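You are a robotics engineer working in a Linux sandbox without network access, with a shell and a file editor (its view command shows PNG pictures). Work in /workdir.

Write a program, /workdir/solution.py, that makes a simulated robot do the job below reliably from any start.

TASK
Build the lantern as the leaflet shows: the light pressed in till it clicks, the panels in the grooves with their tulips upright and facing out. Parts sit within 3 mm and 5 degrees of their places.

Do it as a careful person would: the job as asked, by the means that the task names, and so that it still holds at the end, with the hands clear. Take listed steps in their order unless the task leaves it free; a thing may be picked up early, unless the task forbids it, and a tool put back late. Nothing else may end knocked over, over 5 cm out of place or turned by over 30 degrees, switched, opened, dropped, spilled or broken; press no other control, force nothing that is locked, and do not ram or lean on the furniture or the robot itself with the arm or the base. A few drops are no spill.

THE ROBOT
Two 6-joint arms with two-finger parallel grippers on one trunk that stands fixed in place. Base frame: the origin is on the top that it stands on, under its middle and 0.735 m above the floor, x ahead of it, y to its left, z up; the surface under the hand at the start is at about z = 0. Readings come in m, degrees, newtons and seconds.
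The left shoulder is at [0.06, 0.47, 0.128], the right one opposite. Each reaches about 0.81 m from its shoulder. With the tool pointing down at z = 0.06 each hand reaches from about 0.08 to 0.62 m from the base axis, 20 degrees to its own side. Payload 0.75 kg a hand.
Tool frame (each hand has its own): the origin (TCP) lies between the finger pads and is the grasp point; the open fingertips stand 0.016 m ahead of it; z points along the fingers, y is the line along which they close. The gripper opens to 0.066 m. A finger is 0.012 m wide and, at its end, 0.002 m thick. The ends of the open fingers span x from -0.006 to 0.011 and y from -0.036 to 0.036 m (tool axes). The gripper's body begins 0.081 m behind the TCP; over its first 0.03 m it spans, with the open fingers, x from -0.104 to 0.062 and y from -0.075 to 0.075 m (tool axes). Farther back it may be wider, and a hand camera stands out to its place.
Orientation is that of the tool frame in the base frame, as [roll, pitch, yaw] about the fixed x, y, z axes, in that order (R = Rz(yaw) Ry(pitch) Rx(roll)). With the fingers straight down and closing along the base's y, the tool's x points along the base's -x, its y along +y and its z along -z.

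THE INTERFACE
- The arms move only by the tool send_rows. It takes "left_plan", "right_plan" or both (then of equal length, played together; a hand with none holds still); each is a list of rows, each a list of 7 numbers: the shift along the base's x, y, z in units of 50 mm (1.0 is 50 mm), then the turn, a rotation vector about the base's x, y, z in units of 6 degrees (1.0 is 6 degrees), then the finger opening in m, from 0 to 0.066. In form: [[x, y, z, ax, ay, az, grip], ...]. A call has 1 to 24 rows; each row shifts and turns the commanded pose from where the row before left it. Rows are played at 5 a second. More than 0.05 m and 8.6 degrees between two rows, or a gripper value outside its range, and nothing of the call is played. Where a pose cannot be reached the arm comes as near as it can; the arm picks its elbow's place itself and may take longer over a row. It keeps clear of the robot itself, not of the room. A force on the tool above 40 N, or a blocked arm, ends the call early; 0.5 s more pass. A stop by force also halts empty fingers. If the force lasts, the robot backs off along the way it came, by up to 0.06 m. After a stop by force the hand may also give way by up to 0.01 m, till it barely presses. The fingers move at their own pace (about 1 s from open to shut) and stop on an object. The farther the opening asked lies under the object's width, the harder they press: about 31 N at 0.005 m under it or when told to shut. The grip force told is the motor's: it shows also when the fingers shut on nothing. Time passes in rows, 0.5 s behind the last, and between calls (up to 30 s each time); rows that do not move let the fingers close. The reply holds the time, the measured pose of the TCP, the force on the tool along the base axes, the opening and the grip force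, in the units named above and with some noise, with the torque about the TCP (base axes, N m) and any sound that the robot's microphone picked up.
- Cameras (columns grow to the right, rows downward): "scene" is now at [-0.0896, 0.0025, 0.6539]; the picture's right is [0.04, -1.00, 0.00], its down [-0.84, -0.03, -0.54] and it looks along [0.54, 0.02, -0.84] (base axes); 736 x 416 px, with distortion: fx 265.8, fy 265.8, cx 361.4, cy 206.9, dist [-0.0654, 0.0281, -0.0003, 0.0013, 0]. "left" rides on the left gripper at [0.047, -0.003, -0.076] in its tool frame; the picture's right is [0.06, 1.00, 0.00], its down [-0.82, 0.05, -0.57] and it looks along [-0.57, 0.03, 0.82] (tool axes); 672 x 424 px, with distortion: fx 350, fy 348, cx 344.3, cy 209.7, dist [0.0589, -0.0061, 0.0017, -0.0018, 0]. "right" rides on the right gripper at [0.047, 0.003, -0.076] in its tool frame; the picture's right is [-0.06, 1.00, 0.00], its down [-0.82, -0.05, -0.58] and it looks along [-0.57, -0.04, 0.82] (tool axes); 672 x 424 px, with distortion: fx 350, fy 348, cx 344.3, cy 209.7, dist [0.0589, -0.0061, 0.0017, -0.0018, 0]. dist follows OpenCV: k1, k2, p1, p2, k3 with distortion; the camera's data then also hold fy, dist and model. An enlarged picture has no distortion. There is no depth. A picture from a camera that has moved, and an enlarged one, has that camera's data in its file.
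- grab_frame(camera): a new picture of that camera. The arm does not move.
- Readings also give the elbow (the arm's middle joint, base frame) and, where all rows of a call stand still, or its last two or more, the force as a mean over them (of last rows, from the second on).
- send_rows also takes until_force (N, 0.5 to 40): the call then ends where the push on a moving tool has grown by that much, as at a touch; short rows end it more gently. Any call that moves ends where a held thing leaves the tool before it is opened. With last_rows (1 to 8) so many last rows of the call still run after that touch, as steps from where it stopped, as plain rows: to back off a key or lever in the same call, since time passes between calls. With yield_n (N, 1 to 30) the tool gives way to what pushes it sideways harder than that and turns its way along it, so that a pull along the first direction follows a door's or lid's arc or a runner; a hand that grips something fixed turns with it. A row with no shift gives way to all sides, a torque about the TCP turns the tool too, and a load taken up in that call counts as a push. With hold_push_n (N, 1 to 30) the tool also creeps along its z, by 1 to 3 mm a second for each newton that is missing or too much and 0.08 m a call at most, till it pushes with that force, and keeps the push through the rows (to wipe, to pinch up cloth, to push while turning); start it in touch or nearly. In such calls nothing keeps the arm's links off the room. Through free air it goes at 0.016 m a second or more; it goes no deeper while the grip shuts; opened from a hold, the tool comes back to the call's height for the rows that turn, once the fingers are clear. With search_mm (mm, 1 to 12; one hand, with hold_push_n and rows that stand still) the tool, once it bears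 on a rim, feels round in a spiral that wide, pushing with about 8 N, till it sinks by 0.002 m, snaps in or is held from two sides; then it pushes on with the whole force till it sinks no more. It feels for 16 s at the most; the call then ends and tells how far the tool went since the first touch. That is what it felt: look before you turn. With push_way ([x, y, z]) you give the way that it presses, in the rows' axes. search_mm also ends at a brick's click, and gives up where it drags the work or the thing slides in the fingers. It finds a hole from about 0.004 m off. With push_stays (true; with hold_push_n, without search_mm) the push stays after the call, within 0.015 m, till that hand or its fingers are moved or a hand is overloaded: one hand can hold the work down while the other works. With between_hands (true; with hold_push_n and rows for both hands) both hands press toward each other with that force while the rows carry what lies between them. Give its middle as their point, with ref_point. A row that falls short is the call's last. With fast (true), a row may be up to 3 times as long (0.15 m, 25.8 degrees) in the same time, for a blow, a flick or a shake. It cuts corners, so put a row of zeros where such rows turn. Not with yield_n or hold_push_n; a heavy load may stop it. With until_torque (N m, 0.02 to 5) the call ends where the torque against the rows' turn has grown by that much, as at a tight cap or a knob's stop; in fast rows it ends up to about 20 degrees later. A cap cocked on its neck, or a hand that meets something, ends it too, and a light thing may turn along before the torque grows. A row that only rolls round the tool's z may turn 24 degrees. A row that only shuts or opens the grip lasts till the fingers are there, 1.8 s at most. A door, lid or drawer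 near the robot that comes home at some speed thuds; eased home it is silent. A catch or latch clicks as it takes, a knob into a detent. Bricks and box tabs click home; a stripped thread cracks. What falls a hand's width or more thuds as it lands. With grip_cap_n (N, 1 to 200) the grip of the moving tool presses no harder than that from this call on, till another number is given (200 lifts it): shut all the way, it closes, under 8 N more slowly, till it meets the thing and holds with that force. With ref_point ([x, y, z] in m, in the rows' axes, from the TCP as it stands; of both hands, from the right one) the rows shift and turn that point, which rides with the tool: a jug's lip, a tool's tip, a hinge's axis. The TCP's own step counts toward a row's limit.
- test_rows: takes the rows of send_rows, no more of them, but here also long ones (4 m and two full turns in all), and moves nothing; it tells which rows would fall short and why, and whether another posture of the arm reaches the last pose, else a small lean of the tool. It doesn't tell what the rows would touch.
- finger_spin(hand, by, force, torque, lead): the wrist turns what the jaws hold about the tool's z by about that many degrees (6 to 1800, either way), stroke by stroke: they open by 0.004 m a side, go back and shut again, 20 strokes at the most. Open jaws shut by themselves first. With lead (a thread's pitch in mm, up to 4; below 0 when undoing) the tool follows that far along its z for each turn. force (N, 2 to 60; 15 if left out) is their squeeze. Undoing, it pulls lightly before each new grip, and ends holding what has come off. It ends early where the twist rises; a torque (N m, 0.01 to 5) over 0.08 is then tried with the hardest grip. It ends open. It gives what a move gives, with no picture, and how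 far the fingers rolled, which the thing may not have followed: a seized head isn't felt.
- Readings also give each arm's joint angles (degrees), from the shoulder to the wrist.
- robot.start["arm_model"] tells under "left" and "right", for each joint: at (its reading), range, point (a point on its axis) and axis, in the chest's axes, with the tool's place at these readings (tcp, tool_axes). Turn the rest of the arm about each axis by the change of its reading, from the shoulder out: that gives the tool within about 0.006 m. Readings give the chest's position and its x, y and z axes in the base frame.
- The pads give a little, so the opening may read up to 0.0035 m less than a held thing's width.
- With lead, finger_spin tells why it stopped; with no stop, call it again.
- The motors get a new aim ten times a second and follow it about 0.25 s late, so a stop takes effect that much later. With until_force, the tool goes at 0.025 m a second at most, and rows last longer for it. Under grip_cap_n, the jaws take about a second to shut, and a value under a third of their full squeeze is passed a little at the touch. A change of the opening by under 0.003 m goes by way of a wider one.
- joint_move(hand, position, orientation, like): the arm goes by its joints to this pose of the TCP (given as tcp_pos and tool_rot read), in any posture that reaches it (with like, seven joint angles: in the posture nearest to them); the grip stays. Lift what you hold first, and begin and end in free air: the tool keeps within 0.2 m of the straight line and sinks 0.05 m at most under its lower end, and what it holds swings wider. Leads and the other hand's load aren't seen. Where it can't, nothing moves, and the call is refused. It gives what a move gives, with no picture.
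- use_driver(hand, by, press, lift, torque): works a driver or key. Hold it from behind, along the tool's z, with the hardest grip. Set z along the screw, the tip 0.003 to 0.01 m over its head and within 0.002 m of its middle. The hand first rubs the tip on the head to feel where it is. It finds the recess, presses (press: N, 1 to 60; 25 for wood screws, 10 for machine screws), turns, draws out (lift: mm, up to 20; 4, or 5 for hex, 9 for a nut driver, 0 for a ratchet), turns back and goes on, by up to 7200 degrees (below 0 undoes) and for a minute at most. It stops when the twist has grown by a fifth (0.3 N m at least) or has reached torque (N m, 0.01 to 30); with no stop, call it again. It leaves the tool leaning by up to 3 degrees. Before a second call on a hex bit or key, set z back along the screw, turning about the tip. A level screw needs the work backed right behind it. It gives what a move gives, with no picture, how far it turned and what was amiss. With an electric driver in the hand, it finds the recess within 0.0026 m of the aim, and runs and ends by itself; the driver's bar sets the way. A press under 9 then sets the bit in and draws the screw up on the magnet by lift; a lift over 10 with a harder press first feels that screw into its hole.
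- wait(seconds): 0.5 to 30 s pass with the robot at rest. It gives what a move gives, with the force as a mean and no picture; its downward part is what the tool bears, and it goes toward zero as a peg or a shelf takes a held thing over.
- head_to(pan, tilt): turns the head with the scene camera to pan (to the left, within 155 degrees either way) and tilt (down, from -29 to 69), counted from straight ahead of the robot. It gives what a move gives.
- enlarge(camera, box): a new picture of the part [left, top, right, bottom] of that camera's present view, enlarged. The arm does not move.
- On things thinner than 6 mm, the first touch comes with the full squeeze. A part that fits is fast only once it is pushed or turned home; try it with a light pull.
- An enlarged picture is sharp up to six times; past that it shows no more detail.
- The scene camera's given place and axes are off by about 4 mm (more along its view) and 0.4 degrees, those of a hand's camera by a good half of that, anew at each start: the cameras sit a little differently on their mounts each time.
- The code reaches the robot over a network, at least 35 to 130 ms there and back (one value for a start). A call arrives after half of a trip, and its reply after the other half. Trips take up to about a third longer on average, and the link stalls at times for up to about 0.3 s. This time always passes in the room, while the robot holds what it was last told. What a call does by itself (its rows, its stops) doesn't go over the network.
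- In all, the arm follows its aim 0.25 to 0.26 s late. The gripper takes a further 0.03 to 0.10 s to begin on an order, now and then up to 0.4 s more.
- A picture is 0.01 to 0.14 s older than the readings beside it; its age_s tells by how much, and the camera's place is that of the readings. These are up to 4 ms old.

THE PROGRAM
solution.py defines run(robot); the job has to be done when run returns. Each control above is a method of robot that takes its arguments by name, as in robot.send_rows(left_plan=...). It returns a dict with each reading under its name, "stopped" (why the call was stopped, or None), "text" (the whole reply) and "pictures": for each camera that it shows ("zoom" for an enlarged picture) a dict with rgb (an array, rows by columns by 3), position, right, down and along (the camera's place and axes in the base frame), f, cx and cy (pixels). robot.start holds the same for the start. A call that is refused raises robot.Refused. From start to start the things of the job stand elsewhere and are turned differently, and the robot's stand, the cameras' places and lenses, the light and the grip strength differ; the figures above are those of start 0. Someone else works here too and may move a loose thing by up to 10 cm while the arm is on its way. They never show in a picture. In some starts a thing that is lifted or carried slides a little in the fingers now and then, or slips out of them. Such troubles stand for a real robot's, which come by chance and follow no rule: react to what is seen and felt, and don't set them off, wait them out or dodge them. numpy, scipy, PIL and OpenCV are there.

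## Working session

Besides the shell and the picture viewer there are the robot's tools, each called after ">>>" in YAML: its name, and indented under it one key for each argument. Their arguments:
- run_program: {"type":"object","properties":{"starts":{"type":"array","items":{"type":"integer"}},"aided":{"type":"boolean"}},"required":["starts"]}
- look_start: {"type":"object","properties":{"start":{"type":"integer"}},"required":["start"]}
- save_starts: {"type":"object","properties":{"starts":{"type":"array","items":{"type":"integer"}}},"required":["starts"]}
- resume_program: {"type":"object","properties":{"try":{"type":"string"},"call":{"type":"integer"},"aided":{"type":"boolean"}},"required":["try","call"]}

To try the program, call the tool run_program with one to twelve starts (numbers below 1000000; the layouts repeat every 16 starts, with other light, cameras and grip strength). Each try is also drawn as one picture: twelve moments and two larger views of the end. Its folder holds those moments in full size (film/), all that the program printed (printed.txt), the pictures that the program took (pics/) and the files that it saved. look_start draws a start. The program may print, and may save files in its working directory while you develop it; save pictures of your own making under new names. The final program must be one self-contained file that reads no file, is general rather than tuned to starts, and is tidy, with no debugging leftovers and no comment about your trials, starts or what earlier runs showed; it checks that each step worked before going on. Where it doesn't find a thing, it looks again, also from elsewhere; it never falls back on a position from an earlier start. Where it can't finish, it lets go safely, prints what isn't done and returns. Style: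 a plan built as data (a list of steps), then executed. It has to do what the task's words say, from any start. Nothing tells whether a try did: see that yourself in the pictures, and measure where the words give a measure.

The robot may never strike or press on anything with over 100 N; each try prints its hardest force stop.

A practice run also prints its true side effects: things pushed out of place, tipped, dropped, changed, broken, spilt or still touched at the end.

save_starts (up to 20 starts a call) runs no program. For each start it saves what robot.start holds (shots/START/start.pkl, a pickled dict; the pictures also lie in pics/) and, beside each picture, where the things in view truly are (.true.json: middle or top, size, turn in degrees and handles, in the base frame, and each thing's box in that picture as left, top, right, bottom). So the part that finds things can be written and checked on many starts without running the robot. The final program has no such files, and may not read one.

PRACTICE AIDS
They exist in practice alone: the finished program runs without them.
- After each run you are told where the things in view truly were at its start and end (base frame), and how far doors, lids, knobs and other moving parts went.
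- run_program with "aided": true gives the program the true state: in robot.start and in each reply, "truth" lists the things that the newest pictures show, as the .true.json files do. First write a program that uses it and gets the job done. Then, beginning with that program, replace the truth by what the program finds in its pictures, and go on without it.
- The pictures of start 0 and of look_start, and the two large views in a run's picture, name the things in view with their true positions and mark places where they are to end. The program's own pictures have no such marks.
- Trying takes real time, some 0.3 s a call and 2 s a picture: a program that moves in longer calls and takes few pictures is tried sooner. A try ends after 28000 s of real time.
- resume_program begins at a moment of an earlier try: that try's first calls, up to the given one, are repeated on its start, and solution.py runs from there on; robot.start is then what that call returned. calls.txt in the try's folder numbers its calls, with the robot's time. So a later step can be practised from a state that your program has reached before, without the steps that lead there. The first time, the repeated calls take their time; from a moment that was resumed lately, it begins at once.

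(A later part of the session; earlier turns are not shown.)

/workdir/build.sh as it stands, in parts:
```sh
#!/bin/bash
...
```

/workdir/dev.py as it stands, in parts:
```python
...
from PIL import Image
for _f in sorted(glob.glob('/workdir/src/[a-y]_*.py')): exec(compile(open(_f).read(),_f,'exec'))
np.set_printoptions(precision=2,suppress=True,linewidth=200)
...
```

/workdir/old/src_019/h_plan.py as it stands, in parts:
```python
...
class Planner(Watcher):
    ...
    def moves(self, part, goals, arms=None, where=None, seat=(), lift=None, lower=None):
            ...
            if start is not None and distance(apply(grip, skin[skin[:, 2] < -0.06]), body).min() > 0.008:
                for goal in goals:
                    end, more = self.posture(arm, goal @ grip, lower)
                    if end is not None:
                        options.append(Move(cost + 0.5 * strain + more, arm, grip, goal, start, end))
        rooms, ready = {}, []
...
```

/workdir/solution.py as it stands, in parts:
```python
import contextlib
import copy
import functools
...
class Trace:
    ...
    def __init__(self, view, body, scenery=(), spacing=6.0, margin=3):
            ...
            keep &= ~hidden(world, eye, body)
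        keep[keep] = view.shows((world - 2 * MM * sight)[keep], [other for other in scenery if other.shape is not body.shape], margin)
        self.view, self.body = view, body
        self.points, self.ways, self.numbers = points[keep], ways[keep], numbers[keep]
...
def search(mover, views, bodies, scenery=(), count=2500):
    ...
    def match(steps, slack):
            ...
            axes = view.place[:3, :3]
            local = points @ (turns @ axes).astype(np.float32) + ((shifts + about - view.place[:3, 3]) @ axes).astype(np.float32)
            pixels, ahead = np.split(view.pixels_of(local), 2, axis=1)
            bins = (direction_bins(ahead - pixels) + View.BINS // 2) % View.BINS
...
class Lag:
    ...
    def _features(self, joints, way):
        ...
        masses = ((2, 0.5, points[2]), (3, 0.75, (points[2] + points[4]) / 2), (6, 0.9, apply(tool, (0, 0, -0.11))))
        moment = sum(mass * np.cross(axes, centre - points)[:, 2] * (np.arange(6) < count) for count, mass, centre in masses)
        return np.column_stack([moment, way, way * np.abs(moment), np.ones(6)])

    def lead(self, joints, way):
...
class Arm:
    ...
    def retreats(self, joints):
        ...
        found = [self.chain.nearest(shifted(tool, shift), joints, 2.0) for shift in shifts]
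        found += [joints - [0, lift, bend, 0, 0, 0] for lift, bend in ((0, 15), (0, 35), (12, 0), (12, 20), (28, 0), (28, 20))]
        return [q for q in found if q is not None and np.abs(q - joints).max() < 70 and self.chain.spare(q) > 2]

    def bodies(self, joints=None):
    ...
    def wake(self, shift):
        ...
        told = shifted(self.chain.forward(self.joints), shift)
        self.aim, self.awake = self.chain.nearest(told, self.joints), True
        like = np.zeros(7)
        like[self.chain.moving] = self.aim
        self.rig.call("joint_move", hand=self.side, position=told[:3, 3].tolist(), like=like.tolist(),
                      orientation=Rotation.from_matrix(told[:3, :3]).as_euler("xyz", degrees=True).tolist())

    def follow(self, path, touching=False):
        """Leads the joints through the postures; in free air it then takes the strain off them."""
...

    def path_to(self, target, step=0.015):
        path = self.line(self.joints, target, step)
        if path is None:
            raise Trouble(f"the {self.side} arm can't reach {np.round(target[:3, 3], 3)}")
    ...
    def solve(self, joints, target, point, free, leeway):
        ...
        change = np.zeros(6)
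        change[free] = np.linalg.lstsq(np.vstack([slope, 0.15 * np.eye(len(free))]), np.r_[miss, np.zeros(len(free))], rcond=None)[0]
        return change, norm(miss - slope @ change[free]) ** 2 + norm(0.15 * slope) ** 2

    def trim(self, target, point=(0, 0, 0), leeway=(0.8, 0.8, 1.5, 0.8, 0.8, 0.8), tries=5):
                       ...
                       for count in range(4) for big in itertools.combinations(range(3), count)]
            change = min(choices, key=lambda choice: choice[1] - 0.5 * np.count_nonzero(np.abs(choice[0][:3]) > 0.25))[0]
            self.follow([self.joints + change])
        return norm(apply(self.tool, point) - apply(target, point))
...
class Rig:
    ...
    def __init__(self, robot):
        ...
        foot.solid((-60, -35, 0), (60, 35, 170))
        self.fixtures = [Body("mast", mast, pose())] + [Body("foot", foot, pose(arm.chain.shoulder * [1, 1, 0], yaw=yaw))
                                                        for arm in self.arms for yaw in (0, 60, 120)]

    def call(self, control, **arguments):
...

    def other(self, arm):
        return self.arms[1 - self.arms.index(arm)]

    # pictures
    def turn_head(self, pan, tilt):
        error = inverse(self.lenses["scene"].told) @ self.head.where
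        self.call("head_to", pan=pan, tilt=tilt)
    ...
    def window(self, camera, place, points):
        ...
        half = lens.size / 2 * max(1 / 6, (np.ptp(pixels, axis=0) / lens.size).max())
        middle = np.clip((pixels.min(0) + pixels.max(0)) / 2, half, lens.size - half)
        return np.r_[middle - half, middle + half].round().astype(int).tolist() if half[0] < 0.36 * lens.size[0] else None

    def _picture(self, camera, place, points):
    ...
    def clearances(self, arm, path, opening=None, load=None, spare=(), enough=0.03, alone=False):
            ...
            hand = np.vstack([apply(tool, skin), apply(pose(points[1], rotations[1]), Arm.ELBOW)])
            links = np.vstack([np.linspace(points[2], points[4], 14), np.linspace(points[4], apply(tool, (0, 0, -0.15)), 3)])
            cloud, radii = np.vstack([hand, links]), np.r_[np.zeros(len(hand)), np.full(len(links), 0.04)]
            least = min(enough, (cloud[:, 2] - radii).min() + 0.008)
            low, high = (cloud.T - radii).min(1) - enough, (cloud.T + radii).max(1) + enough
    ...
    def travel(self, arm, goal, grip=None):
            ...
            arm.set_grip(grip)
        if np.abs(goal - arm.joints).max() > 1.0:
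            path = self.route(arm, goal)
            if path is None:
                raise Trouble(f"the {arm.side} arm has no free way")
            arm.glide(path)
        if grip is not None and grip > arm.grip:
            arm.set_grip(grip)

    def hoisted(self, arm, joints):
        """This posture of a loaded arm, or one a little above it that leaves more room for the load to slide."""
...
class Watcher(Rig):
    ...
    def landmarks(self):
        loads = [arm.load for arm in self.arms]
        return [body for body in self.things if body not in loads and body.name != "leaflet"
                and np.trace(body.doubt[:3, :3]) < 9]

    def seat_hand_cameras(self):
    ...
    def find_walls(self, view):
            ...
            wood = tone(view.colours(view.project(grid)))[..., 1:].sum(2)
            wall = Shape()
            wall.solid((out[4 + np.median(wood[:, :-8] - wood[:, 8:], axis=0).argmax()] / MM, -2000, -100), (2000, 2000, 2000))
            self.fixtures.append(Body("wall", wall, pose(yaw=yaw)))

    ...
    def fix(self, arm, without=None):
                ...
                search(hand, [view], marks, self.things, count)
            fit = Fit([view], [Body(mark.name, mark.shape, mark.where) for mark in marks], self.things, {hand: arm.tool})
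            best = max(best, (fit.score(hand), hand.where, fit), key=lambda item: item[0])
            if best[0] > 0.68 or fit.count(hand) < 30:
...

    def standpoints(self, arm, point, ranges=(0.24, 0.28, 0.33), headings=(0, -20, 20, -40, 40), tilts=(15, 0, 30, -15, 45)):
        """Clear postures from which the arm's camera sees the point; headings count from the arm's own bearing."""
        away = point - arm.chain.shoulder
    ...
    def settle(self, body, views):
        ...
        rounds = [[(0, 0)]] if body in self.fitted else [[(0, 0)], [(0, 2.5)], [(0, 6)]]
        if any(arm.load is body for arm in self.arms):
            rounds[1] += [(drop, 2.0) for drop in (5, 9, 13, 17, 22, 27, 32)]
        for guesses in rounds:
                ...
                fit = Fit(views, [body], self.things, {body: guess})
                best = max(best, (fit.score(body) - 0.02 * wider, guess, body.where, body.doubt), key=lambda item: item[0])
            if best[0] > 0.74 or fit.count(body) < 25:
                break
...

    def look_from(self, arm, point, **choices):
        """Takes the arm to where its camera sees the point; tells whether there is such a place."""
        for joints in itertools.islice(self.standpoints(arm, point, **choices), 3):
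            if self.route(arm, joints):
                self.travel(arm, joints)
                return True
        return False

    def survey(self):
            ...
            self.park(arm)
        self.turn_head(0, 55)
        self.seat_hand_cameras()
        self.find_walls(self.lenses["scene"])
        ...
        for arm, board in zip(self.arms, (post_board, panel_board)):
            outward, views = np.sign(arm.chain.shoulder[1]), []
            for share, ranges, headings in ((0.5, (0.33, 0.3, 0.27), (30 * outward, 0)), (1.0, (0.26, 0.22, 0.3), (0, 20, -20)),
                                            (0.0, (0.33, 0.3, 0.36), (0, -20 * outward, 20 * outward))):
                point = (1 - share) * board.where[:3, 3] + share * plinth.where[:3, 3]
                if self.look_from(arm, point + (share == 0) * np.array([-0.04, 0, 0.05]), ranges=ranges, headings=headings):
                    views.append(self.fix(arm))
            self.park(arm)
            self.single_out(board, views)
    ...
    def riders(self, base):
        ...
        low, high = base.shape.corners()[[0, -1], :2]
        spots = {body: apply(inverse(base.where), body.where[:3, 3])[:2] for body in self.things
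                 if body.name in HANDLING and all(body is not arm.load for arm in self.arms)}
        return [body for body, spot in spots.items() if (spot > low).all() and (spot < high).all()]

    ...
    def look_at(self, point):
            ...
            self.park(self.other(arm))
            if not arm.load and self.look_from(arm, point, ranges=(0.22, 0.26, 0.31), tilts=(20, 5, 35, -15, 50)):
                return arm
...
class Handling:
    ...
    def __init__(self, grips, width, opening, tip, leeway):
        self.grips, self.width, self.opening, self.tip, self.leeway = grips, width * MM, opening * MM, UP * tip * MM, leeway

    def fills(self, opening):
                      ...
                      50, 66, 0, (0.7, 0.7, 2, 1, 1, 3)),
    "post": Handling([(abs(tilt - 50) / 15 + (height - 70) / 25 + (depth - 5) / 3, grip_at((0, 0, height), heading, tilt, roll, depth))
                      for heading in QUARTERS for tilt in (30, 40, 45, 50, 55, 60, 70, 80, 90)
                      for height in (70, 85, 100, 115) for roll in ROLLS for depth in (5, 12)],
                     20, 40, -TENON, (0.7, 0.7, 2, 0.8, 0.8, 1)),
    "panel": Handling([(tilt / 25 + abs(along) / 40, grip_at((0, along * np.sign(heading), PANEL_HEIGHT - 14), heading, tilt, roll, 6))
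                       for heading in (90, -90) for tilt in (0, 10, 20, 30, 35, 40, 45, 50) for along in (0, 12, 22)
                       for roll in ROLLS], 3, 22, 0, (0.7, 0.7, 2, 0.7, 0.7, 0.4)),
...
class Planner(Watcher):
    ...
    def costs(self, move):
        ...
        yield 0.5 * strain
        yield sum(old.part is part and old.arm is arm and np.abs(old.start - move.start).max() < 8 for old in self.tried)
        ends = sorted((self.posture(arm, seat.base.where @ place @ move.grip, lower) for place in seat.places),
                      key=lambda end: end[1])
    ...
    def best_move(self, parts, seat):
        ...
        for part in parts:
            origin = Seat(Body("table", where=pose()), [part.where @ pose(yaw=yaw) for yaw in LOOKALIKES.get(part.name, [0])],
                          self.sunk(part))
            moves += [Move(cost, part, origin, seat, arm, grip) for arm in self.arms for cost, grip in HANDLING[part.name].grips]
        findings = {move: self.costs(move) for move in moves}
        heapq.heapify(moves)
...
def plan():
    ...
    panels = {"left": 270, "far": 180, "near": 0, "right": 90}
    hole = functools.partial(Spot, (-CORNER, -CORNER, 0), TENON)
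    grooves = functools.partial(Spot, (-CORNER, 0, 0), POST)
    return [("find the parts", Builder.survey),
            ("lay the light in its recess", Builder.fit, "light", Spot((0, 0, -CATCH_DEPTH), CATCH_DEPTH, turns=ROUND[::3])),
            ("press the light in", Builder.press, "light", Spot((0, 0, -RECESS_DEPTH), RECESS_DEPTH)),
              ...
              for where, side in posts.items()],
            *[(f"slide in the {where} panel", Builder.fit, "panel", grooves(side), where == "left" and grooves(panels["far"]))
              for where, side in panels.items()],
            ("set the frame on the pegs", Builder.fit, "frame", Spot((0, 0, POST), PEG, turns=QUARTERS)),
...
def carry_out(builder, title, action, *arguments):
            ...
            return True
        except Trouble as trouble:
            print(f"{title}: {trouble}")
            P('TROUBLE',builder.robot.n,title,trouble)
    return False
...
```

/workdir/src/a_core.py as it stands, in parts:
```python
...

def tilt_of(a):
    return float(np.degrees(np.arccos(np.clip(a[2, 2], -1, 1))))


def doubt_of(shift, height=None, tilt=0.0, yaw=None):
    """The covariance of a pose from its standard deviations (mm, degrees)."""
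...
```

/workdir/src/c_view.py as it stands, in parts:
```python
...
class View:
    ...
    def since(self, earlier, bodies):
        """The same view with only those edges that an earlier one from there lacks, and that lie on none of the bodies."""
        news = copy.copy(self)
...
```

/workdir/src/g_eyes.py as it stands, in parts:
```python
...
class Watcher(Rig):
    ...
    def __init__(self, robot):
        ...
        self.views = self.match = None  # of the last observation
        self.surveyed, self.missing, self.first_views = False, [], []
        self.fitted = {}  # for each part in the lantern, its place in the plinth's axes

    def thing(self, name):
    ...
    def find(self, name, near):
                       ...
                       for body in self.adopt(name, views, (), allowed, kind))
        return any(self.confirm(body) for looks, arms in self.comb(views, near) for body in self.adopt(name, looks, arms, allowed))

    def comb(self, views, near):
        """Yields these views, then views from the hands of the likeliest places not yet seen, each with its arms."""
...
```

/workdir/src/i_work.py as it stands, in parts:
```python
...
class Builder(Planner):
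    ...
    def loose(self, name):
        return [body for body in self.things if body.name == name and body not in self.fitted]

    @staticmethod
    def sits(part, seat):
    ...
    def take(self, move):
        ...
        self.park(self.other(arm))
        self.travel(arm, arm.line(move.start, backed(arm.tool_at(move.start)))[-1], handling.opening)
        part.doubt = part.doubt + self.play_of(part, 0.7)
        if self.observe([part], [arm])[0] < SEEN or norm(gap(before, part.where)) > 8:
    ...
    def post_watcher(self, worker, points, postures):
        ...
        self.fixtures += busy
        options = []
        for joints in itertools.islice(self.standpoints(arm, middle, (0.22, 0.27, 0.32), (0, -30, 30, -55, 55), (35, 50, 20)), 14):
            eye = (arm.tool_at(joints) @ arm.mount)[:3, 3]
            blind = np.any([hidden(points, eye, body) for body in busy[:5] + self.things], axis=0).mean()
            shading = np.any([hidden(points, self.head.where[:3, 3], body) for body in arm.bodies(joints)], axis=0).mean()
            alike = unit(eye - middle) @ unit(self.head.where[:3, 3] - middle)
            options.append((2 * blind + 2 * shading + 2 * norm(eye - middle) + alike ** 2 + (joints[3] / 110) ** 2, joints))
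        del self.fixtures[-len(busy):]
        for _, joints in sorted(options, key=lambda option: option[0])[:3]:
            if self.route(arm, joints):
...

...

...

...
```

```bash
cd /workdir && cat > /tmp/e.py <<'EOF'
from ed import *
sub('a_core',('import contextlib\n','''"""Builds the lantern kit with two soft arms.

Models of the parts' edges are fitted to the pictures of all three cameras. That tells where the things are, where the
hands truly are, and how each part sits in the fingers. plan() at the end lists the steps, and run() carries them out.
"""
import contextlib
'''))
sub('c_view',
('''"""The same view with only those edges that an earlier one from there lacks, and that lie on none of the bodies."""''',
 '''"""The same view without the edges that an earlier one from there has, or that lie on the bodies."""'''),
('''        keep[keep] = view.shows((world - 2 * MM * sight)[keep], [other for other in scenery if other.shape is not body.shape], margin)
''','''        others = [other for other in scenery if other.shape is not body.shape]
        keep[keep] = view.shows((world - 2 * MM * sight)[keep], others, margin)
'''),
('''            local = points @ (turns @ axes).astype(np.float32) + ((shifts + about - view.place[:3, 3]) @ axes).astype(np.float32)
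''','''            local = points @ np.float32(turns @ axes) + np.float32((shifts + about - view.place[:3, 3]) @ axes)
'''))
sub('e_arm',
('''        moment = sum(mass * np.cross(axes, centre - points)[:, 2] * (np.arange(6) < count) for count, mass, centre in masses)
''','''        moment = sum(mass * np.cross(axes, centre - points)[:, 2] * (np.arange(6) < count)
                     for count, mass, centre in masses)
'''),
('''        found += [joints - [0, lift, bend, 0, 0, 0] for lift, bend in ((0, 15), (0, 35), (12, 0), (12, 20), (28, 0), (28, 20))]
''','''        found += [joints - [0, lift, bend, 0, 0, 0]
                  for lift, bend in ((0, 15), (0, 35), (12, 0), (12, 20), (28, 0), (28, 20))]
'''),
('''        change[free] = np.linalg.lstsq(np.vstack([slope, 0.15 * np.eye(len(free))]), np.r_[miss, np.zeros(len(free))], rcond=None)[0]
''','''        change[free] = np.linalg.solve(slope.T @ slope + 0.15 ** 2 * np.eye(len(free)), slope.T @ miss)
'''),
('''            change = min(choices, key=lambda choice: choice[1] - 0.5 * np.count_nonzero(np.abs(choice[0][:3]) > 0.25))[0]
''','''            change = min(choices, key=lambda choice: choice[1] - 0.5 * (np.abs(choice[0][:3]) > 0.25).sum())[0]
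'''),
('''    def path_to(self, target, step=0.015):
        path = self.line(self.joints, target, step)
''','''    def path_to(self, target, step=0.015, start=None):
        path = self.line(self.joints if start is None else start, target, step)
'''),
('''        self.aim, self.awake = self.chain.nearest(told, self.joints), True
        like = np.zeros(7)
        like[self.chain.moving] = self.aim
''','''        aim, like = self.chain.nearest(told, self.joints), np.zeros(7)
        if aim is None:
            raise Trouble(f"the {self.side} arm can't reach {np.round(told[:3, 3], 3)}")
        like[self.chain.moving] = aim
'''),
('''.as_euler("xyz", degrees=True).tolist())
''','''.as_euler("xyz", degrees=True).tolist())
        self.aim, self.awake = aim, True
'''))
sub('f_rig',
('''        self.fixtures = [Body("mast", mast, pose())] + [Body("foot", foot, pose(arm.chain.shoulder * [1, 1, 0], yaw=yaw))
                                                        for arm in self.arms for yaw in (0, 60, 120)]
''','''        self.fixtures = [Body("foot", foot, pose(arm.chain.shoulder * [1, 1, 0], yaw=yaw))
                         for arm in self.arms for yaw in (0, 60, 120)] + [Body("mast", mast, pose())]
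'''),
('''        middle = np.clip((pixels.min(0) + pixels.max(0)) / 2, half, lens.size - half)
        return np.r_[middle - half, middle + half].round().astype(int).tolist() if half[0] < 0.36 * lens.size[0] else None
''','''        if half[0] >= 0.36 * lens.size[0]:
            return None
        middle = np.clip((pixels.min(0) + pixels.max(0)) / 2, half, lens.size - half)
        return np.r_[middle - half, middle + half].round().astype(int).tolist()
'''),
('''            links = np.vstack([np.linspace(points[2], points[4], 14), np.linspace(points[4], apply(tool, (0, 0, -0.15)), 3)])
''','''            links = np.vstack([np.linspace(points[2], points[4], 14),
                               np.linspace(points[4], apply(tool, (0, 0, -0.15)), 3)])
'''),
('''    def other(self, arm):
        return self.arms[1 - self.arms.index(arm)]
''','''    def other(self, arm):
        return self.arms[1 - self.arms.index(arm)]

    def holder(self, body):
        return next((arm for arm in self.arms if arm.load is body), None)
'''),
('''    def hoisted(self''','''    def try_travel(self, arm, goals):
        """Takes the arm to the first of the postures to which it has a free way; tells whether there is one."""
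        for goal in goals:
            path = self.route(arm, goal)
            if path:
                arm.glide(path)
                return True
        return False

    def hoisted(self'''),
('''        if np.abs(goal - arm.joints).max() > 1.0:
            path = self.route(arm, goal)
            if path is None:
                raise Trouble(f"the {arm.side} arm has no free way")
            arm.glide(path)
''','''        if not self.try_travel(arm, [goal]):
            raise Trouble(f"the {arm.side} arm has no free way")
'''),
('''        for goal in goals:
''','''        for goal in goals:
            if np.abs(goal - arm.joints).max() <= 1.0:
                return True
'''))
sub('g_eyes',
('''        loads = [arm.load for arm in self.arms]
        return [body for body in self.things if body not in loads and body.name != "leaflet"
                and np.trace(body.doubt[:3, :3]) < 9]
''','''        return [body for body in self.things
                if body.name != "leaflet" and not self.holder(body) and np.trace(body.doubt[:3, :3]) < 9]
'''),
('''            wall = Shape()
            wall.solid((out[4 + np.median(wood[:, :-8] - wood[:, 8:], axis=0).argmax()] / MM, -2000, -100), (2000, 2000, 2000))
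''','''            wall, edge = Shape(), out[4 + np.median(wood[:, :-8] - wood[:, 8:], axis=0).argmax()]
            wall.solid((edge / MM, -2000, -100), (2000, 2000, 2000))
'''),
('''            fit = Fit([view], [Body(mark.name, mark.shape, mark.where) for mark in marks], self.things, {hand: arm.tool})
''','''            fixed = [Body(mark.name, mark.shape, mark.where) for mark in marks]
            fit = Fit([view], fixed, self.things, {hand: arm.tool})
'''),
('''    def standpoints(self, arm, point, ranges=(0.24, 0.28, 0.33), headings=(0, -20, 20, -40, 40), tilts=(15, 0, 30, -15, 45)):
''','''    def standpoints(self, arm, point, ranges, headings, tilts):
'''),
('''        for arm in self.arms:
            if arm.load is body:
                across, closing, along = arm.tool[:3, :3].T
                lever = (body.where[:3, 3] - arm.tool[:3, 3]) / MM
                slides = size * np.array([[*across, 0, 0, 0], [*along, 0, 0, 0], [*np.cross(closing, lever) * np.radians(1), *closing]])
                return slides.T @ slides + doubt_of(min(size, 2.0), tilt=min(0.6 * size, 1.5))
''','''        if self.holder(body):
            tool = self.holder(body).tool
            across, closing, along = tool[:3, :3].T
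            swing = np.cross(closing, (body.where[:3, 3] - tool[:3, 3]) / MM) * np.radians(1)
            slides = size * np.array([[*across, 0, 0, 0], [*along, 0, 0, 0], [*swing, *closing]])
            return slides.T @ slides + doubt_of(min(size, 2.0), tilt=min(0.6 * size, 1.5))
'''),
('''        if any(arm.load is body for arm in self.arms):
''','''        if self.holder(body):
'''),
('''                best = max(best, (fit.score(body) - 0.02 * wider, guess, body.where, body.doubt), key=lambda item: item[0])
''','''                found = fit.score(body) - 0.02 * wider, guess, body.where, body.doubt
                best = max(best, found, key=lambda item: item[0])
'''),
('''    def look_from(self, arm, point, **choices):
        """Takes the arm to where its camera sees the point; tells whether there is such a place."""
        for joints in itertools.islice(self.standpoints(arm, point, **choices), 3):
            if self.route(arm, joints):
                self.travel(arm, joints)
                return True
        return False
''','''    def look_from(self, arm, point, *choices):
        """Takes the arm to where its camera sees the point; tells whether there is such a place."""
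        return self.try_travel(arm, itertools.islice(self.standpoints(arm, point, *choices), 3))
'''),
('''            outward, views = np.sign(arm.chain.shoulder[1]), []
            for share, ranges, headings in ((0.5, (0.33, 0.3, 0.27), (30 * outward, 0)), (1.0, (0.26, 0.22, 0.3), (0, 20, -20)),
                                            (0.0, (0.33, 0.3, 0.36), (0, -20 * outward, 20 * outward))):
                point = (1 - share) * board.where[:3, 3] + share * plinth.where[:3, 3]
                if self.look_from(arm, point + (share == 0) * np.array([-0.04, 0, 0.05]), ranges=ranges, headings=headings):
                    views.append(self.fix(arm))
''','''            outward, middle, side = np.sign(arm.chain.shoulder[1]), plinth.where[:3, 3], board.where[:3, 3]
            sights = [((middle + side) / 2, (0.33, 0.3, 0.27), (30 * outward, 0)),
                      (middle, (0.26, 0.22, 0.3), (0, 20, -20)),
                      (side + [-0.04, 0, 0.05], (0.33, 0.3, 0.36), (0, -20 * outward, 20 * outward))]
            views = [self.fix(arm) for sight in sights if self.look_from(arm, *sight, (15, 0, 30, -15, 45))]
'''),
('''self.look_from(arm, point, ranges=(0.22, 0.26, 0.31), tilts=(20, 5, 35, -15, 50)):''',
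 '''self.look_from(arm, point, (0.22, 0.26, 0.31), (0, -20, 20, -40, 40),
                                               (20, 5, 35, -15, 50)):'''),
('''        return any(self.confirm(body) for looks, arms in self.comb(views, near) for body in self.adopt(name, looks, arms, allowed))
''','''        return any(self.confirm(body) for looks, arms in self.comb(views, near)
                   for body in self.adopt(name, looks, arms, allowed))
'''),
('''        self.turn_head(0, 55)
''','''        self.turn_head(*next(self.gazes))
'''),
('''        self.surveyed, self.missing, self.first_views = False, [], []
''','''        self.surveyed, self.missing, self.first_views = False, [], []
        self.gazes = itertools.cycle([(0, 55), (-8, 50), (8, 60)])  # of the head, for each try at the survey
'''))
sub('h_plan',
('''        self.grips, self.width, self.opening, self.tip, self.leeway = grips, width * MM, opening * MM, UP * tip * MM, leeway
''','''        self.grips, self.width, self.opening = grips, width * MM, opening * MM
        self.tip, self.leeway = UP * tip * MM, leeway
'''),
('''(depth - 5) / 3, grip_at((0, 0, height), heading, tilt, roll, depth))
''','''(depth - 5) / 3,
                       grip_at((0, 0, height), heading, tilt, roll, depth))
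'''),
('''abs(along) / 40, grip_at((0''','''abs(along) / 40,
                        grip_at((0'''),
('''        yield sum(old.part is part and old.arm is arm and np.abs(old.start - move.start).max() < 8 for old in self.tried)
''','''        yield sum(np.abs(old.start - move.start).max() < 8 for old in self.tried if (old.part, old.arm) == (part, arm))
'''),
('''            origin = Seat(Body("table", where=pose()), [part.where @ pose(yaw=yaw) for yaw in LOOKALIKES.get(part.name, [0])],
                          self.sunk(part))
            moves += [Move(cost, part, origin, seat, arm, grip) for arm in self.arms for cost, grip in HANDLING[part.name].grips]
''','''            places = [part.where @ pose(yaw=yaw) for yaw in LOOKALIKES.get(part.name, [0])]
            origin = Seat(Body("table", where=pose()), places, self.sunk(part))
            moves += [Move(cost, part, origin, seat, arm, grip)
                      for arm in self.arms for cost, grip in HANDLING[part.name].grips]
'''))
sub('i_work',
('''        self.travel(arm, arm.line(move.start, backed(arm.tool_at(move.start)))[-1], handling.opening)
''','''        self.travel(arm, arm.path_to(backed(arm.tool_at(move.start)), start=move.start)[-1], handling.opening)
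'''),
('''        options = []
        for joints in itertools.islice(self.standpoints(arm, middle, (0.22, 0.27, 0.32), (0, -30, 30, -55, 55), (35, 50, 20)), 14):
            eye = (arm.tool_at(joints) @ arm.mount)[:3, 3]
''','''        places = self.standpoints(arm, middle, (0.22, 0.27, 0.32), (0, -30, 30, -55, 55), (35, 50, 20))
        places, head = list(itertools.islice(places, 14)), self.head.where[:3, 3]
        del self.fixtures[-len(busy):]

        def cost(joints):
            eye = (arm.tool_at(joints) @ arm.mount)[:3, 3]
'''),
('''            shading = np.any([hidden(points, self.head.where[:3, 3], body) for body in arm.bodies(joints)], axis=0).mean()
            alike = unit(eye - middle) @ unit(self.head.where[:3, 3] - middle)
            options.append((2 * blind + 2 * shading + 2 * norm(eye - middle) + alike ** 2 + (joints[3] / 110) ** 2, joints))
        del self.fixtures[-len(busy):]
        for _, joints in sorted(options, key=lambda option: option[0])[:3]:
            if self.route(arm, joints):
                self.travel(arm, joints)
                return [arm]
        return []
''','''            shading = np.any([hidden(points, head, body) for body in arm.bodies(joints)], axis=0).mean()
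            alike = unit(eye - middle) @ unit(head - middle)
            return 2 * blind + 2 * shading + 2 * norm(eye - middle) + alike ** 2 + (joints[3] / 110) ** 2

        return [arm] if self.try_travel(arm, sorted(places, key=cost)[:3]) else []
'''),
('''        self.travel(arm, self.hoisted(arm, arm.line(end, raised(arm.tool_at(end), seat.depth + OVER))[-1]))
''','''        self.travel(arm, self.hoisted(arm, arm.path_to(raised(arm.tool_at(end), seat.depth + OVER), start=end)[-1]))
'''),
('''        rim += (rim - rim.mean(0)) * 0.01 / np.abs(corners[:, :2]).max() + np.where(corners[:, 2:] > 0.005, 0.012, 0.002) * UP
''','''        rim += (rim - rim.mean(0)) * 0.01 / np.abs(corners[:, :2]).max()
        rim += np.where(corners[:, 2:] > 0.005, 0.012, 0.002) * UP
'''),
('''            arm.follow(arm.path_to(raised(self.guided(part, seat.base, place), aimed) @ inverse(arm.hold), 0.004), touching=True)
''','''            target = raised(self.guided(part, seat.base, place), aimed) @ inverse(arm.hold)
            arm.follow(arm.path_to(target, 0.004), touching=True)
'''),
('''if all(part is not arm.load for arm in self.arms)])''','''if not self.holder(part)])'''),
('''        if not seen or ("snap" not in self.heard and self.heights(part, seat.base.where @ seat.places[0]).mean() > 1.5 * MM):
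''','''        home = "snap" in self.heard or self.heights(part, seat.base.where @ seat.places[0]).mean() < 1.5 * MM
        if not (seen and home):
'''),
('''            if self.match.count(part) > 80 and (score < SEEN or self.sits(part, Seat(plinth, [self.fitted[part]], 0)) is None):
''','''            seat = Seat(plinth, [self.fitted[part]], 0)
            if self.match.count(part) > 80 and (score < SEEN or self.sits(part, seat) is None):
'''))
sub('g_eyes',('''if body.name in HANDLING and all(body is not arm.load for arm in self.arms)}''','''if body.name in HANDLING and not self.holder(body)}'''),
('''        spots = {body: apply(inverse(base.where), body.where[:3, 3])[:2] for body in self.things
                 if''','''        places = {body: apply(inverse(base.where), body.where[:3, 3])[:2] for body in self.things
                  if'''),
('''for body, spot in spots.items() if (spot > low).all() and (spot < high).all()]''','''for body, place in places.items() if (place > low).all() and (place < high).all()]'''))
s=open('/workdir/src/i_work.py').read().replace('suppress(Trouble)','suppress(Exception)');open('/workdir/src/i_work.py','w').write(s)
sub('y_main',
('''    hole = functools''','''    recess = Spot((0, 0, -CATCH_DEPTH), CATCH_DEPTH, turns=ROUND[::3])
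    hole = functools'''),
('''"light", Spot((0, 0, -CATCH_DEPTH), CATCH_DEPTH, turns=ROUND[::3])),''','''"light", recess),'''),
('''grooves(side), where == "left" and grooves(panels["far"]))
              for where''','''grooves(side), handovers.get(where))
              for where'''),
('''    return [("find the parts"''','''    handovers = {"left": grooves(panels["far"])}
    return [("find the parts"'''),
('except Trouble as trouble','except Exception as trouble'),
("P('TROUBLE',builder.robot.n,title,trouble)","P('TROUBLE',builder.robot.n,title,trouble if isinstance(trouble,Trouble) else traceback.format_exc()[-600:])"))
EOF
PYTHONPATH=. python3 /tmp/e.py; awk 'length>120 {print FILENAME":"FNR":"$0}' src/*.py | cut -c1-190
cat > final.py <<'EOF'
import re,glob,ast
parts=[re.sub(r'(?m)^\s*P\(.*\n','',open(f).read()+'\n').strip('\n') for f in sorted(glob.glob('/workdir/src/[a-y]_*.py'))]
s='\n\n\n'.join(parts)+'\n';s=re.sub(r'\n{4,}','\n\n\n',s);t=ast.parse(s);open('/workdir/solution.py','w').write(s)
names=[n.id for n in ast.walk(t) if isinstance(n,ast.Name) and isinstance(n.ctx,ast.Load)]+[n.attr for n in ast.walk(t) if isinstance(n,ast.Attribute) and isinstance(n.ctx,ast.Load)]
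defs=[n.name for n in ast.walk(t) if isinstance(n,(ast.FunctionDef,ast.ClassDef))]+[n.id for n in ast.walk(t) if isinstance(n,ast.Name) and isinstance(n.ctx,ast.Store)]+[n.attr for n in ast.walk(t) if isinstance(n,ast.Attribute) and isinstance(n.ctx,ast.Store)]
print('lines',s.count('\n'),'unused',sorted(set(defs)-set(names)))
import builtins
args=[a.arg for n in ast.walk(t) if isinstance(n,ast.arguments) for a in n.args+n.kwonlyargs+[x for x in(n.vararg,n.kwarg) if x]]
imp=[(a.asname or a.name) for n in ast.walk(t) if isinstance(n,(ast.Import,ast.ImportFrom)) for a in n.names]
print('undefined',{n.id for n in ast.walk(t) if isinstance(n,ast.Name)}-set(defs)-set(args)-set(imp)-set(dir(builtins)))
for f in ast.walk(t):
    if isinstance(f,ast.FunctionDef):
        L={n.id for n in ast.walk(f) if isinstance(n,ast.Name) and isinstance(n.ctx,ast.Load)};S={n.id for n in ast.walk(f) if isinstance(n,ast.Name) and isinstance(n.ctx,ast.Store)}|{a.arg for a in f.args.args}
        if S-L-{'_','self'}: print(f.name,S-L-{'_','self'})
EOF
python3 final.py
```

```text
lines 2137 unused ['_', '__len__', '__lt__', 'run', 'tilt_of']
undefined {'refusal', 'trouble'}
```

```bash
cd /workdir && cat > /tmp/e.py <<'EOF'
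from ed import *
sub('a_core',('''def tilt_of(a):
    return float(np.degrees(np.arccos(np.clip(a[2, 2], -1, 1))))


''',''))
EOF
PYTHONPATH=. python3 /tmp/e.py; echo 'def tilt_of(a): return float(np.degrees(np.arccos(np.clip(a[2, 2], -1, 1))))' >> devrun.py; head -20 dev.py; ./build.sh e1.py && OMP_NUM_THREADS=1 python3 synth.py 7
```

```text
import glob,json,pickle,sys,time
from PIL import Image
for _f in sorted(glob.glob('/workdir/src/[a-y]_*.py')): exec(compile(open(_f).read(),_f,'exec'))
np.set_printoptions(precision=2,suppress=True,linewidth=200)
def loadpic(path):
    path=path.replace('.png','')
    d=json.load(open(path+'.json'));d['rgb']=np.array(Image.open(path+'.png').convert('RGB'));return d
def draw(view,bodies,scenery=(),scale=1,col=(0,255,255)):
    im=cv2.resize(view.rgb,None,fx=scale,fy=scale,interpolation=cv2.INTER_CUBIC)
    for b in bodies:
        t=Trace(view,b,list(bodies)+list(scenery),spacing=3)
        for p in t.pixels(): cv2.circle(im,tuple(np.round((p+0.5)*scale-0.5).astype(int)),1,col,-1)
    return im
def save(ims,cols=2,name='/workdir/pics/m.png',scale=1):
    if isinstance(ims,np.ndarray): ims=[ims];cols=1
    h=max(i.shape[0] for i in ims);w=max(i.shape[1] for i in ims)
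    o=np.zeros((h*((len(ims)+cols-1)//cols),w*cols,3),np.uint8)
    for k,i in enumerate(ims): o[(k//cols)*h:(k//cols)*h+i.shape[0],(k%cols)*w:(k%cols)*w+i.shape[1]]=i
    if scale!=1:o=cv2.resize(o,None,fx=scale,fy=scale,interpolation=cv2.INTER_AREA)
    Image.fromarray(o).save(name)
7 li r1.6 t0|po l2.0 t50|po l1.8 t45|po r1.8 t50|po l2.0 t50|pa r2.7 t30|pa r2.0 t20|pa r0.9 t0|pa r1.1 t0|fr l3.7 t20|li r0.6 t0 14s
```

```bash
cd /workdir && grep -n "tilt_of" dev.py synth.py src/*; grep -c tilt_of solution.py
```

```text
synth.py:23:    t=m.arm.tool_at(m.end);return '%s%.1f t%d'%(m.arm.side[0],m.cost,round(180-tilt_of(t)))
1
```

>>> run_program:
  starts: [129,136,133,143,140,131,134,138]

```text
start 129: the program ran to its end; ended at 631 s after 277 calls; force stops 0; side effects: none; picture: runs/028_start129/film.png
truly, at the start (base frame, m): lantern plinth middle [0.216, -0.025, 0.014], turned -90.0 degrees; grooved post middle [0.161, 0.351, 0.089], turned 0.0 degrees; tulip panel middle [0.164, -0.245, 0.073], turned -90.0 degrees; grooved post middle [0.161, 0.287, 0.089], turned 0.0 degrees; tulip panel middle [0.234, -0.245, 0.073], turned -90.0 degrees; grooved post middle [0.161, 0.223, 0.089], turned 180.0 degrees; tulip panel middle [0.304, -0.245, 0.073], turned -90.0 degrees; grooved post middle [0.161, 0.159, 0.089], turned -90.0 degrees; tulip panel middle [0.374, -0.245, 0.073], turned -90.0 degrees; top frame middle [0.311, 0.255, 0.026], turned -90.0 degrees; lantern lid middle [0.338, -0.457, 0.025], turned 66.0 degrees; puck light middle [0.149, -0.358, 0.023], turned 121.0 degrees; lantern leaflet middle [0.526, 0.065, 0.133], turned -91.0 degrees; post board middle [0.266, 0.255, 0.013], turned -90.0 degrees; panel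 board middle [0.266, -0.305, 0.013], turned -90.0 degrees
truly, at the end (base frame, m): lantern plinth middle [0.216, -0.025, 0.014], turned -90.0 degrees; grooved post middle [0.161, 0.351, 0.089], turned 0.0 degrees; tulip panel middle [0.164, -0.245, 0.073], turned -90.0 degrees; grooved post middle [0.161, 0.287, 0.089], turned 0.0 degrees; tulip panel middle [0.234, -0.245, 0.073], turned -90.0 degrees; grooved post middle [0.161, 0.223, 0.089], turned 180.0 degrees; tulip panel middle [0.304, -0.245, 0.073], turned -90.0 degrees; grooved post middle [0.161, 0.159, 0.089], turned -90.0 degrees; tulip panel middle [0.374, -0.245, 0.073], turned -90.0 degrees; top frame middle [0.311, 0.255, 0.026], turned -90.0 degrees; lantern lid middle [0.338, -0.457, 0.025], turned 66.0 degrees; puck light middle [0.149, -0.358, 0.023], turned 121.0 degrees; panel board middle [0.266, -0.305, 0.013], turned -90.0 degrees; post board middle [0.266, 0.255, 0.013], turned -90.0 degrees
find the parts: the right arm was stopped: out of reach
lay the light in its recess: the light is no longer where it was
lay the light in its recess: the light is no longer where it was
lay the light in its recess: the light is no longer where it was
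lay the light in its recess: the light is no longer where it was
lay the light in its recess: the light is no longer where it was
lay the light in its recess: the light is no longer where it was

start 136: the program ran to its end; ended at 1077 s after 668 calls; force stops 0; side effects: none; picture: runs/028_start136/film.png
truly, at the start (base frame, m): lantern plinth middle [0.316, 0.025, 0.014], turned -90.0 degrees; grooved post middle [0.261, 0.401, 0.089], turned 0.0 degrees; tulip panel middle [0.26, -0.211, 0.073], turned -89.0 degrees; grooved post middle [0.261, 0.337, 0.089], turned 0.0 degrees; tulip panel middle [0.33, -0.21, 0.073], turned -89.0 degrees; grooved post middle [0.261, 0.273, 0.089], turned 180.0 degrees; tulip panel middle [0.4, -0.209, 0.073], turned -89.0 degrees; grooved post middle [0.261, 0.209, 0.089], turned -90.0 degrees; tulip panel middle [0.47, -0.208, 0.073], turned -89.0 degrees; top frame middle [0.411, 0.305, 0.026], turned -90.0 degrees; lantern lid middle [0.388, -0.34, 0.027], turned -65.0 degrees; post board middle [0.366, 0.305, 0.013], turned -90.0 degrees; panel board middle [0.363, -0.27, 0.013], turned -89.0 degrees; lantern leaflet middle [0.63, 0.03, 0.133], turned -89.0 degrees
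truly, at the end (base frame, m): lantern plinth middle [0.316, 0.025, 0.014], turned -90.0 degrees; grooved post middle [0.371, -0.03, 0.092], turned 90.0 degrees; grooved post middle [0.261, -0.03, 0.092], turned 0.0 degrees; tulip panel middle [0.315, 0.08, 0.092], turned 180.0 degrees; grooved post middle [0.261, 0.08, 0.092], turned -90.0 degrees; tulip panel middle [0.261, 0.026, 0.092], turned -90.0 degrees; grooved post middle [0.371, 0.08, 0.092], turned -180.0 degrees; top frame middle [0.316, 0.025, 0.163], turned -90.0 degrees; lantern lid middle [0.317, 0.025, 0.178], turned 0.0 degrees; post board middle [0.366, 0.305, 0.013], turned -90.0 degrees; panel board middle [0.363, -0.27, 0.013], turned -89.0 degrees

start 133: the program ran to its end; ended at 846 s after 550 calls; force stops 0; side effects: none; picture: runs/028_start133/film.png
truly, at the start (base frame, m): lantern plinth middle [0.316, -0.075, 0.014], turned -90.0 degrees; grooved post middle [0.261, 0.301, 0.089], turned 0.0 degrees; tulip panel middle [0.259, -0.308, 0.073], turned -89.0 degrees; grooved post middle [0.261, 0.237, 0.089], turned 0.0 degrees; tulip panel middle [0.329, -0.306, 0.073], turned -89.0 degrees; grooved post middle [0.261, 0.173, 0.089], turned -180.0 degrees; tulip panel middle [0.399, -0.305, 0.073], turned -89.0 degrees; grooved post middle [0.261, 0.109, 0.089], turned -90.0 degrees; tulip panel middle [0.469, -0.304, 0.073], turned -89.0 degrees; top frame middle [0.411, 0.205, 0.026], turned -90.0 degrees; lantern lid middle [0.398, -0.539, 0.023], turned -121.0 degrees; puck light middle [0.201, -0.281, 0.02], turned 109.0 degrees; post board middle [0.366, 0.205, 0.013], turned -90.0 degrees; panel board middle [0.362, -0.366, 0.013], turned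 -89.0 degrees; lantern leaflet middle [0.63, -0.075, 0.133], turned -89.0 degrees
truly, at the end (base frame, m): lantern plinth middle [0.316, -0.075, 0.014], turned -90.0 degrees; grooved post middle [0.371, -0.13, 0.092], turned 90.0 degrees; tulip panel middle [0.261, -0.075, 0.092], turned -90.0 degrees; grooved post middle [0.261, -0.13, 0.092], turned 0.0 degrees; tulip panel middle [0.316, -0.02, 0.092], turned -180.0 degrees; grooved post middle [0.261, -0.02, 0.092], turned -90.0 degrees; grooved post middle [0.371, -0.02, 0.092], turned -180.0 degrees; tulip panel middle [0.315, -0.13, 0.092], turned 0.0 degrees; top frame middle [0.316, -0.075, 0.163], turned -90.0 degrees; lantern lid middle [0.317, -0.074, 0.178], turned -90.0 degrees; panel board middle [0.362, -0.366, 0.013], turned -89.0 degrees; post board middle [0.366, 0.205, 0.013], turned -90.0 degrees

start 143: the program ran to its end; ended at 175 s after 79 calls; force stops 0; side effects: none; picture: runs/028_start143/film.png
truly, at the start (base frame, m): lantern plinth middle [0.316, 0.025, 0.014], turned -90.0 degrees; grooved post middle [0.261, 0.401, 0.089], turned 0.0 degrees; tulip panel middle [0.267, -0.199, 0.073], turned -95.0 degrees; grooved post middle [0.261, 0.337, 0.089], turned 0.0 degrees; tulip panel middle [0.337, -0.205, 0.073], turned -95.0 degrees; grooved post middle [0.261, 0.273, 0.089], turned -180.0 degrees; tulip panel middle [0.406, -0.211, 0.073], turned -95.0 degrees; grooved post middle [0.261, 0.209, 0.089], turned -90.0 degrees; tulip panel middle [0.476, -0.217, 0.073], turned -95.0 degrees; top frame middle [0.411, 0.305, 0.026], turned -90.0 degrees; lantern lid middle [0.312, -0.369, 0.027], turned 8.0 degrees; puck light middle [0.194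, -0.308, 0.019], turned 52.0 degrees; panel board middle [0.363, -0.268, 0.013], turned -95.0 degrees; lantern leaflet middle [0.632, -0.025, 0.133], turned -90.0 degrees; post board middle [0.366, 0.305, 0.013], turned -90.0 degrees
truly, at the end (base frame, m): lantern plinth middle [0.316, 0.025, 0.014], turned -90.0 degrees; grooved post middle [0.261, 0.401, 0.089], turned 0.0 degrees; tulip panel middle [0.267, -0.199, 0.073], turned -95.0 degrees; grooved post middle [0.261, 0.337, 0.089], turned 0.0 degrees; tulip panel middle [0.337, -0.205, 0.073], turned -95.0 degrees; grooved post middle [0.261, 0.273, 0.089], turned -180.0 degrees; tulip panel middle [0.406, -0.211, 0.073], turned -95.0 degrees; grooved post middle [0.261, 0.209, 0.089], turned -90.0 degrees; tulip panel middle [0.476, -0.217, 0.073], turned -95.0 degrees; top frame middle [0.411, 0.305, 0.026], turned -90.0 degrees; lantern lid middle [0.312, -0.369, 0.027], turned 8.0 degrees; puck light middle [0.194, -0.308, 0.019], turned 52.0 degrees; post board middle [0.366, 0.305, 0.013], turned -90.0 degrees; panel board middle [0.363, -0.268, 0.013], turned -95.0 degrees
find the parts: the right arm was stopped: out of reach
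find the parts: the plinth is not clearly seen
find the parts: the plinth is not clearly seen
find the parts: the plinth is not clearly seen
find the parts: the plinth is not clearly seen
find the parts: the right arm was stopped: out of reach

start 140: the program ran to its end; ended at 1043 s after 659 calls; force stops 0; side effects: none; picture: runs/028_start140/film.png
truly, at the start (base frame, m): lantern plinth middle [0.316, -0.025, 0.014], turned -90.0 degrees; grooved post middle [0.261, 0.351, 0.089], turned 0.0 degrees; tulip panel middle [0.26, -0.259, 0.073], turned -88.0 degrees; grooved post middle [0.261, 0.287, 0.089], turned 0.0 degrees; tulip panel middle [0.33, -0.256, 0.073], turned -88.0 degrees; grooved post middle [0.261, 0.223, 0.089], turned -180.0 degrees; tulip panel middle [0.4, -0.254, 0.073], turned -88.0 degrees; grooved post middle [0.261, 0.159, 0.089], turned -90.0 degrees; tulip panel middle [0.47, -0.251, 0.073], turned -88.0 degrees; top frame middle [0.411, 0.255, 0.026], turned -90.0 degrees; lantern lid middle [0.472, -0.401, 0.027], turned 134.0 degrees; puck light middle [0.214, -0.401, 0.021], turned -131.0 degrees; post board middle [0.366, 0.255, 0.013], turned -90.0 degrees; lantern leaflet middle [0.632, -0.05, 0.133], turned -91.0 degrees; panel board middle [0.364, -0.315, 0.013], turned -88.0 degrees
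truly, at the end (base frame, m): lantern plinth middle [0.316, -0.025, 0.014], turned -90.0 degrees; grooved post middle [0.371, -0.08, 0.092], turned 90.0 degrees; tulip panel middle [0.261, -0.024, 0.092], turned -90.0 degrees; grooved post middle [0.261, -0.08, 0.092], turned 0.0 degrees; grooved post middle [0.371, 0.03, 0.092], turned 179.0 degrees; tulip panel middle [0.315, 0.03, 0.092], turned -180.0 degrees; grooved post middle [0.261, 0.03, 0.092], turned -90.0 degrees; top frame middle [0.315, -0.025, 0.163], turned 0.0 degrees; lantern lid middle [0.315, -0.025, 0.178], turned 180.0 degrees; panel board middle [0.364, -0.315, 0.013], turned -88.0 degrees; post board middle [0.366, 0.255, 0.013], turned -90.0 degrees

start 131: the program ran to its end; ended at 850 s after 550 calls; force stops 0; side effects: none; picture: runs/028_start131/film.png
truly, at the start (base frame, m): lantern plinth middle [0.316, -0.075, 0.014], turned -90.0 degrees; grooved post middle [0.261, 0.301, 0.089], turned 0.0 degrees; tulip panel middle [0.262, -0.307, 0.073], turned -94.0 degrees; grooved post middle [0.261, 0.237, 0.089], turned 0.0 degrees; tulip panel middle [0.332, -0.312, 0.073], turned -94.0 degrees; grooved post middle [0.261, 0.173, 0.089], turned -180.0 degrees; tulip panel middle [0.402, -0.317, 0.073], turned -94.0 degrees; grooved post middle [0.261, 0.109, 0.089], turned -90.0 degrees; tulip panel middle [0.471, -0.322, 0.073], turned -94.0 degrees; top frame middle [0.411, 0.205, 0.026], turned -90.0 degrees; lantern lid middle [0.495, -0.472, 0.027], turned -132.0 degrees; puck light middle [0.307, -0.455, 0.023], turned 41.0 degrees; post board middle [0.366, 0.205, 0.013], turned -90.0 degrees; panel board middle [0.36, -0.374, 0.013],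 turned -94.0 degrees; lantern leaflet middle [0.632, -0.057, 0.133], turned -89.0 degrees
truly, at the end (base frame, m): lantern plinth middle [0.316, -0.075, 0.014], turned -90.0 degrees; grooved post middle [0.371, -0.13, 0.092], turned 90.0 degrees; tulip panel middle [0.261, -0.075, 0.092], turned -90.0 degrees; grooved post middle [0.261, -0.13, 0.092], turned 0.0 degrees; tulip panel middle [0.316, -0.02, 0.092], turned 180.0 degrees; grooved post middle [0.371, -0.02, 0.092], turned 180.0 degrees; grooved post middle [0.261, -0.02, 0.092], turned -90.0 degrees; top frame middle [0.317, -0.075, 0.163], turned -90.0 degrees; lantern lid middle [0.316, -0.075, 0.178], turned -90.0 degrees; panel board middle [0.36, -0.374, 0.013], turned -94.0 degrees; post board middle [0.366, 0.205, 0.013], turned -90.0 degrees

start 134: the program ran to its end; ended at 938 s after 595 calls; force stops 0; side effects: none; picture: runs/028_start134/film.png
truly, at the start (base frame, m): lantern plinth middle [0.316, 0.025, 0.014], turned -90.0 degrees; grooved post middle [0.261, 0.401, 0.089], turned 0.0 degrees; tulip panel middle [0.264, -0.195, 0.073], turned -90.0 degrees; grooved post middle [0.261, 0.337, 0.089], turned 0.0 degrees; tulip panel middle [0.334, -0.195, 0.073], turned -90.0 degrees; grooved post middle [0.261, 0.273, 0.089], turned 180.0 degrees; tulip panel middle [0.404, -0.195, 0.073], turned -90.0 degrees; grooved post middle [0.261, 0.209, 0.089], turned -90.0 degrees; tulip panel middle [0.474, -0.195, 0.073], turned -90.0 degrees; top frame middle [0.411, 0.305, 0.026], turned -90.0 degrees; lantern lid middle [0.527, -0.338, 0.025], turned 151.0 degrees; puck light middle [0.29, -0.384, 0.023], turned 165.0 degrees; post board middle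 [0.366, 0.305, 0.013], turned -90.0 degrees; panel board middle [0.366, -0.255, 0.013], turned -90.0 degrees; lantern leaflet middle [0.627, 0.031, 0.133], turned -89.0 degrees
truly, at the end (base frame, m): lantern plinth middle [0.316, 0.025, 0.014], turned -90.0 degrees; grooved post middle [0.371, -0.03, 0.092], turned 90.0 degrees; tulip panel middle [0.316, 0.08, 0.092], turned 180.0 degrees; grooved post middle [0.261, -0.03, 0.092], turned 0.0 degrees; tulip panel middle [0.371, 0.024, 0.092], turned 90.0 degrees; grooved post middle [0.261, 0.08, 0.092], turned -90.0 degrees; tulip panel middle [0.261, 0.025, 0.092], turned -90.0 degrees; grooved post middle [0.371, 0.08, 0.092], turned -180.0 degrees; tulip panel middle [0.316, -0.03, 0.092], turned 0.0 degrees; top frame middle [0.316, 0.025, 0.163], turned -90.0 degrees; lantern lid middle [0.315, 0.024, 0.178], turned -180.0 degrees; post board middle [0.366, 0.305, 0.013], turned -90.0 degrees; panel board middle [0.366, -0.255, 0.013], turned -90.0 degrees

start 138: the program ran to its end; ended at 978 s after 617 calls; force stops 0; side effects: none; picture: runs/028_start138/film.png
truly, at the start (base frame, m): lantern plinth middle [0.316, -0.075, 0.014], turned -90.0 degrees; grooved post middle [0.261, 0.301, 0.089], turned 0.0 degrees; tulip panel middle [0.264, -0.295, 0.073], turned -90.0 degrees; grooved post middle [0.261, 0.237, 0.089], turned 0.0 degrees; tulip panel middle [0.334, -0.295, 0.073], turned -90.0 degrees; grooved post middle [0.261, 0.173, 0.089], turned -180.0 degrees; tulip panel middle [0.404, -0.295, 0.073], turned -90.0 degrees; grooved post middle [0.261, 0.109, 0.089], turned -90.0 degrees; tulip panel middle [0.474, -0.295, 0.073], turned -90.0 degrees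; top frame middle [0.411, 0.205, 0.026], turned -90.0 degrees; lantern lid middle [0.454, -0.482, 0.027], turned 95.0 degrees; puck light middle [0.309, -0.42, 0.023], turned -77.0 degrees; post board middle [0.366, 0.205, 0.013], turned -90.0 degrees; panel board middle [0.366, -0.355, 0.013], turned -90.0 degrees; lantern leaflet middle [0.625, -0.055, 0.133], turned -90.0 degrees
truly, at the end (base frame, m): lantern plinth middle [0.316, -0.075, 0.014], turned -90.0 degrees; grooved post middle [0.371, -0.13, 0.092], turned 90.0 degrees; tulip panel middle [0.261, -0.075, 0.092], turned -90.0 degrees; grooved post middle [0.262, -0.13, 0.092], turned 1.0 degrees; tulip panel middle [0.316, -0.02, 0.092], turned -180.0 degrees; grooved post middle [0.372, -0.02, 0.092], turned -180.0 degrees; tulip panel middle [0.371, -0.075, 0.092], turned 90.0 degrees; grooved post middle [0.261, -0.02, 0.092], turned -90.0 degrees; tulip panel middle [0.317, -0.129, 0.092], turned 0.0 degrees; top frame middle [0.317, -0.074, 0.163], turned -90.0 degrees; lantern lid middle [0.317, -0.074, 0.178], turned -180.0 degrees; panel board middle [0.366, -0.355, 0.013], turned -90.0 degrees; post board middle [0.366, 0.206, 0.013], turned -90.0 degrees
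find the parts: the light is nowhere to be seen
```

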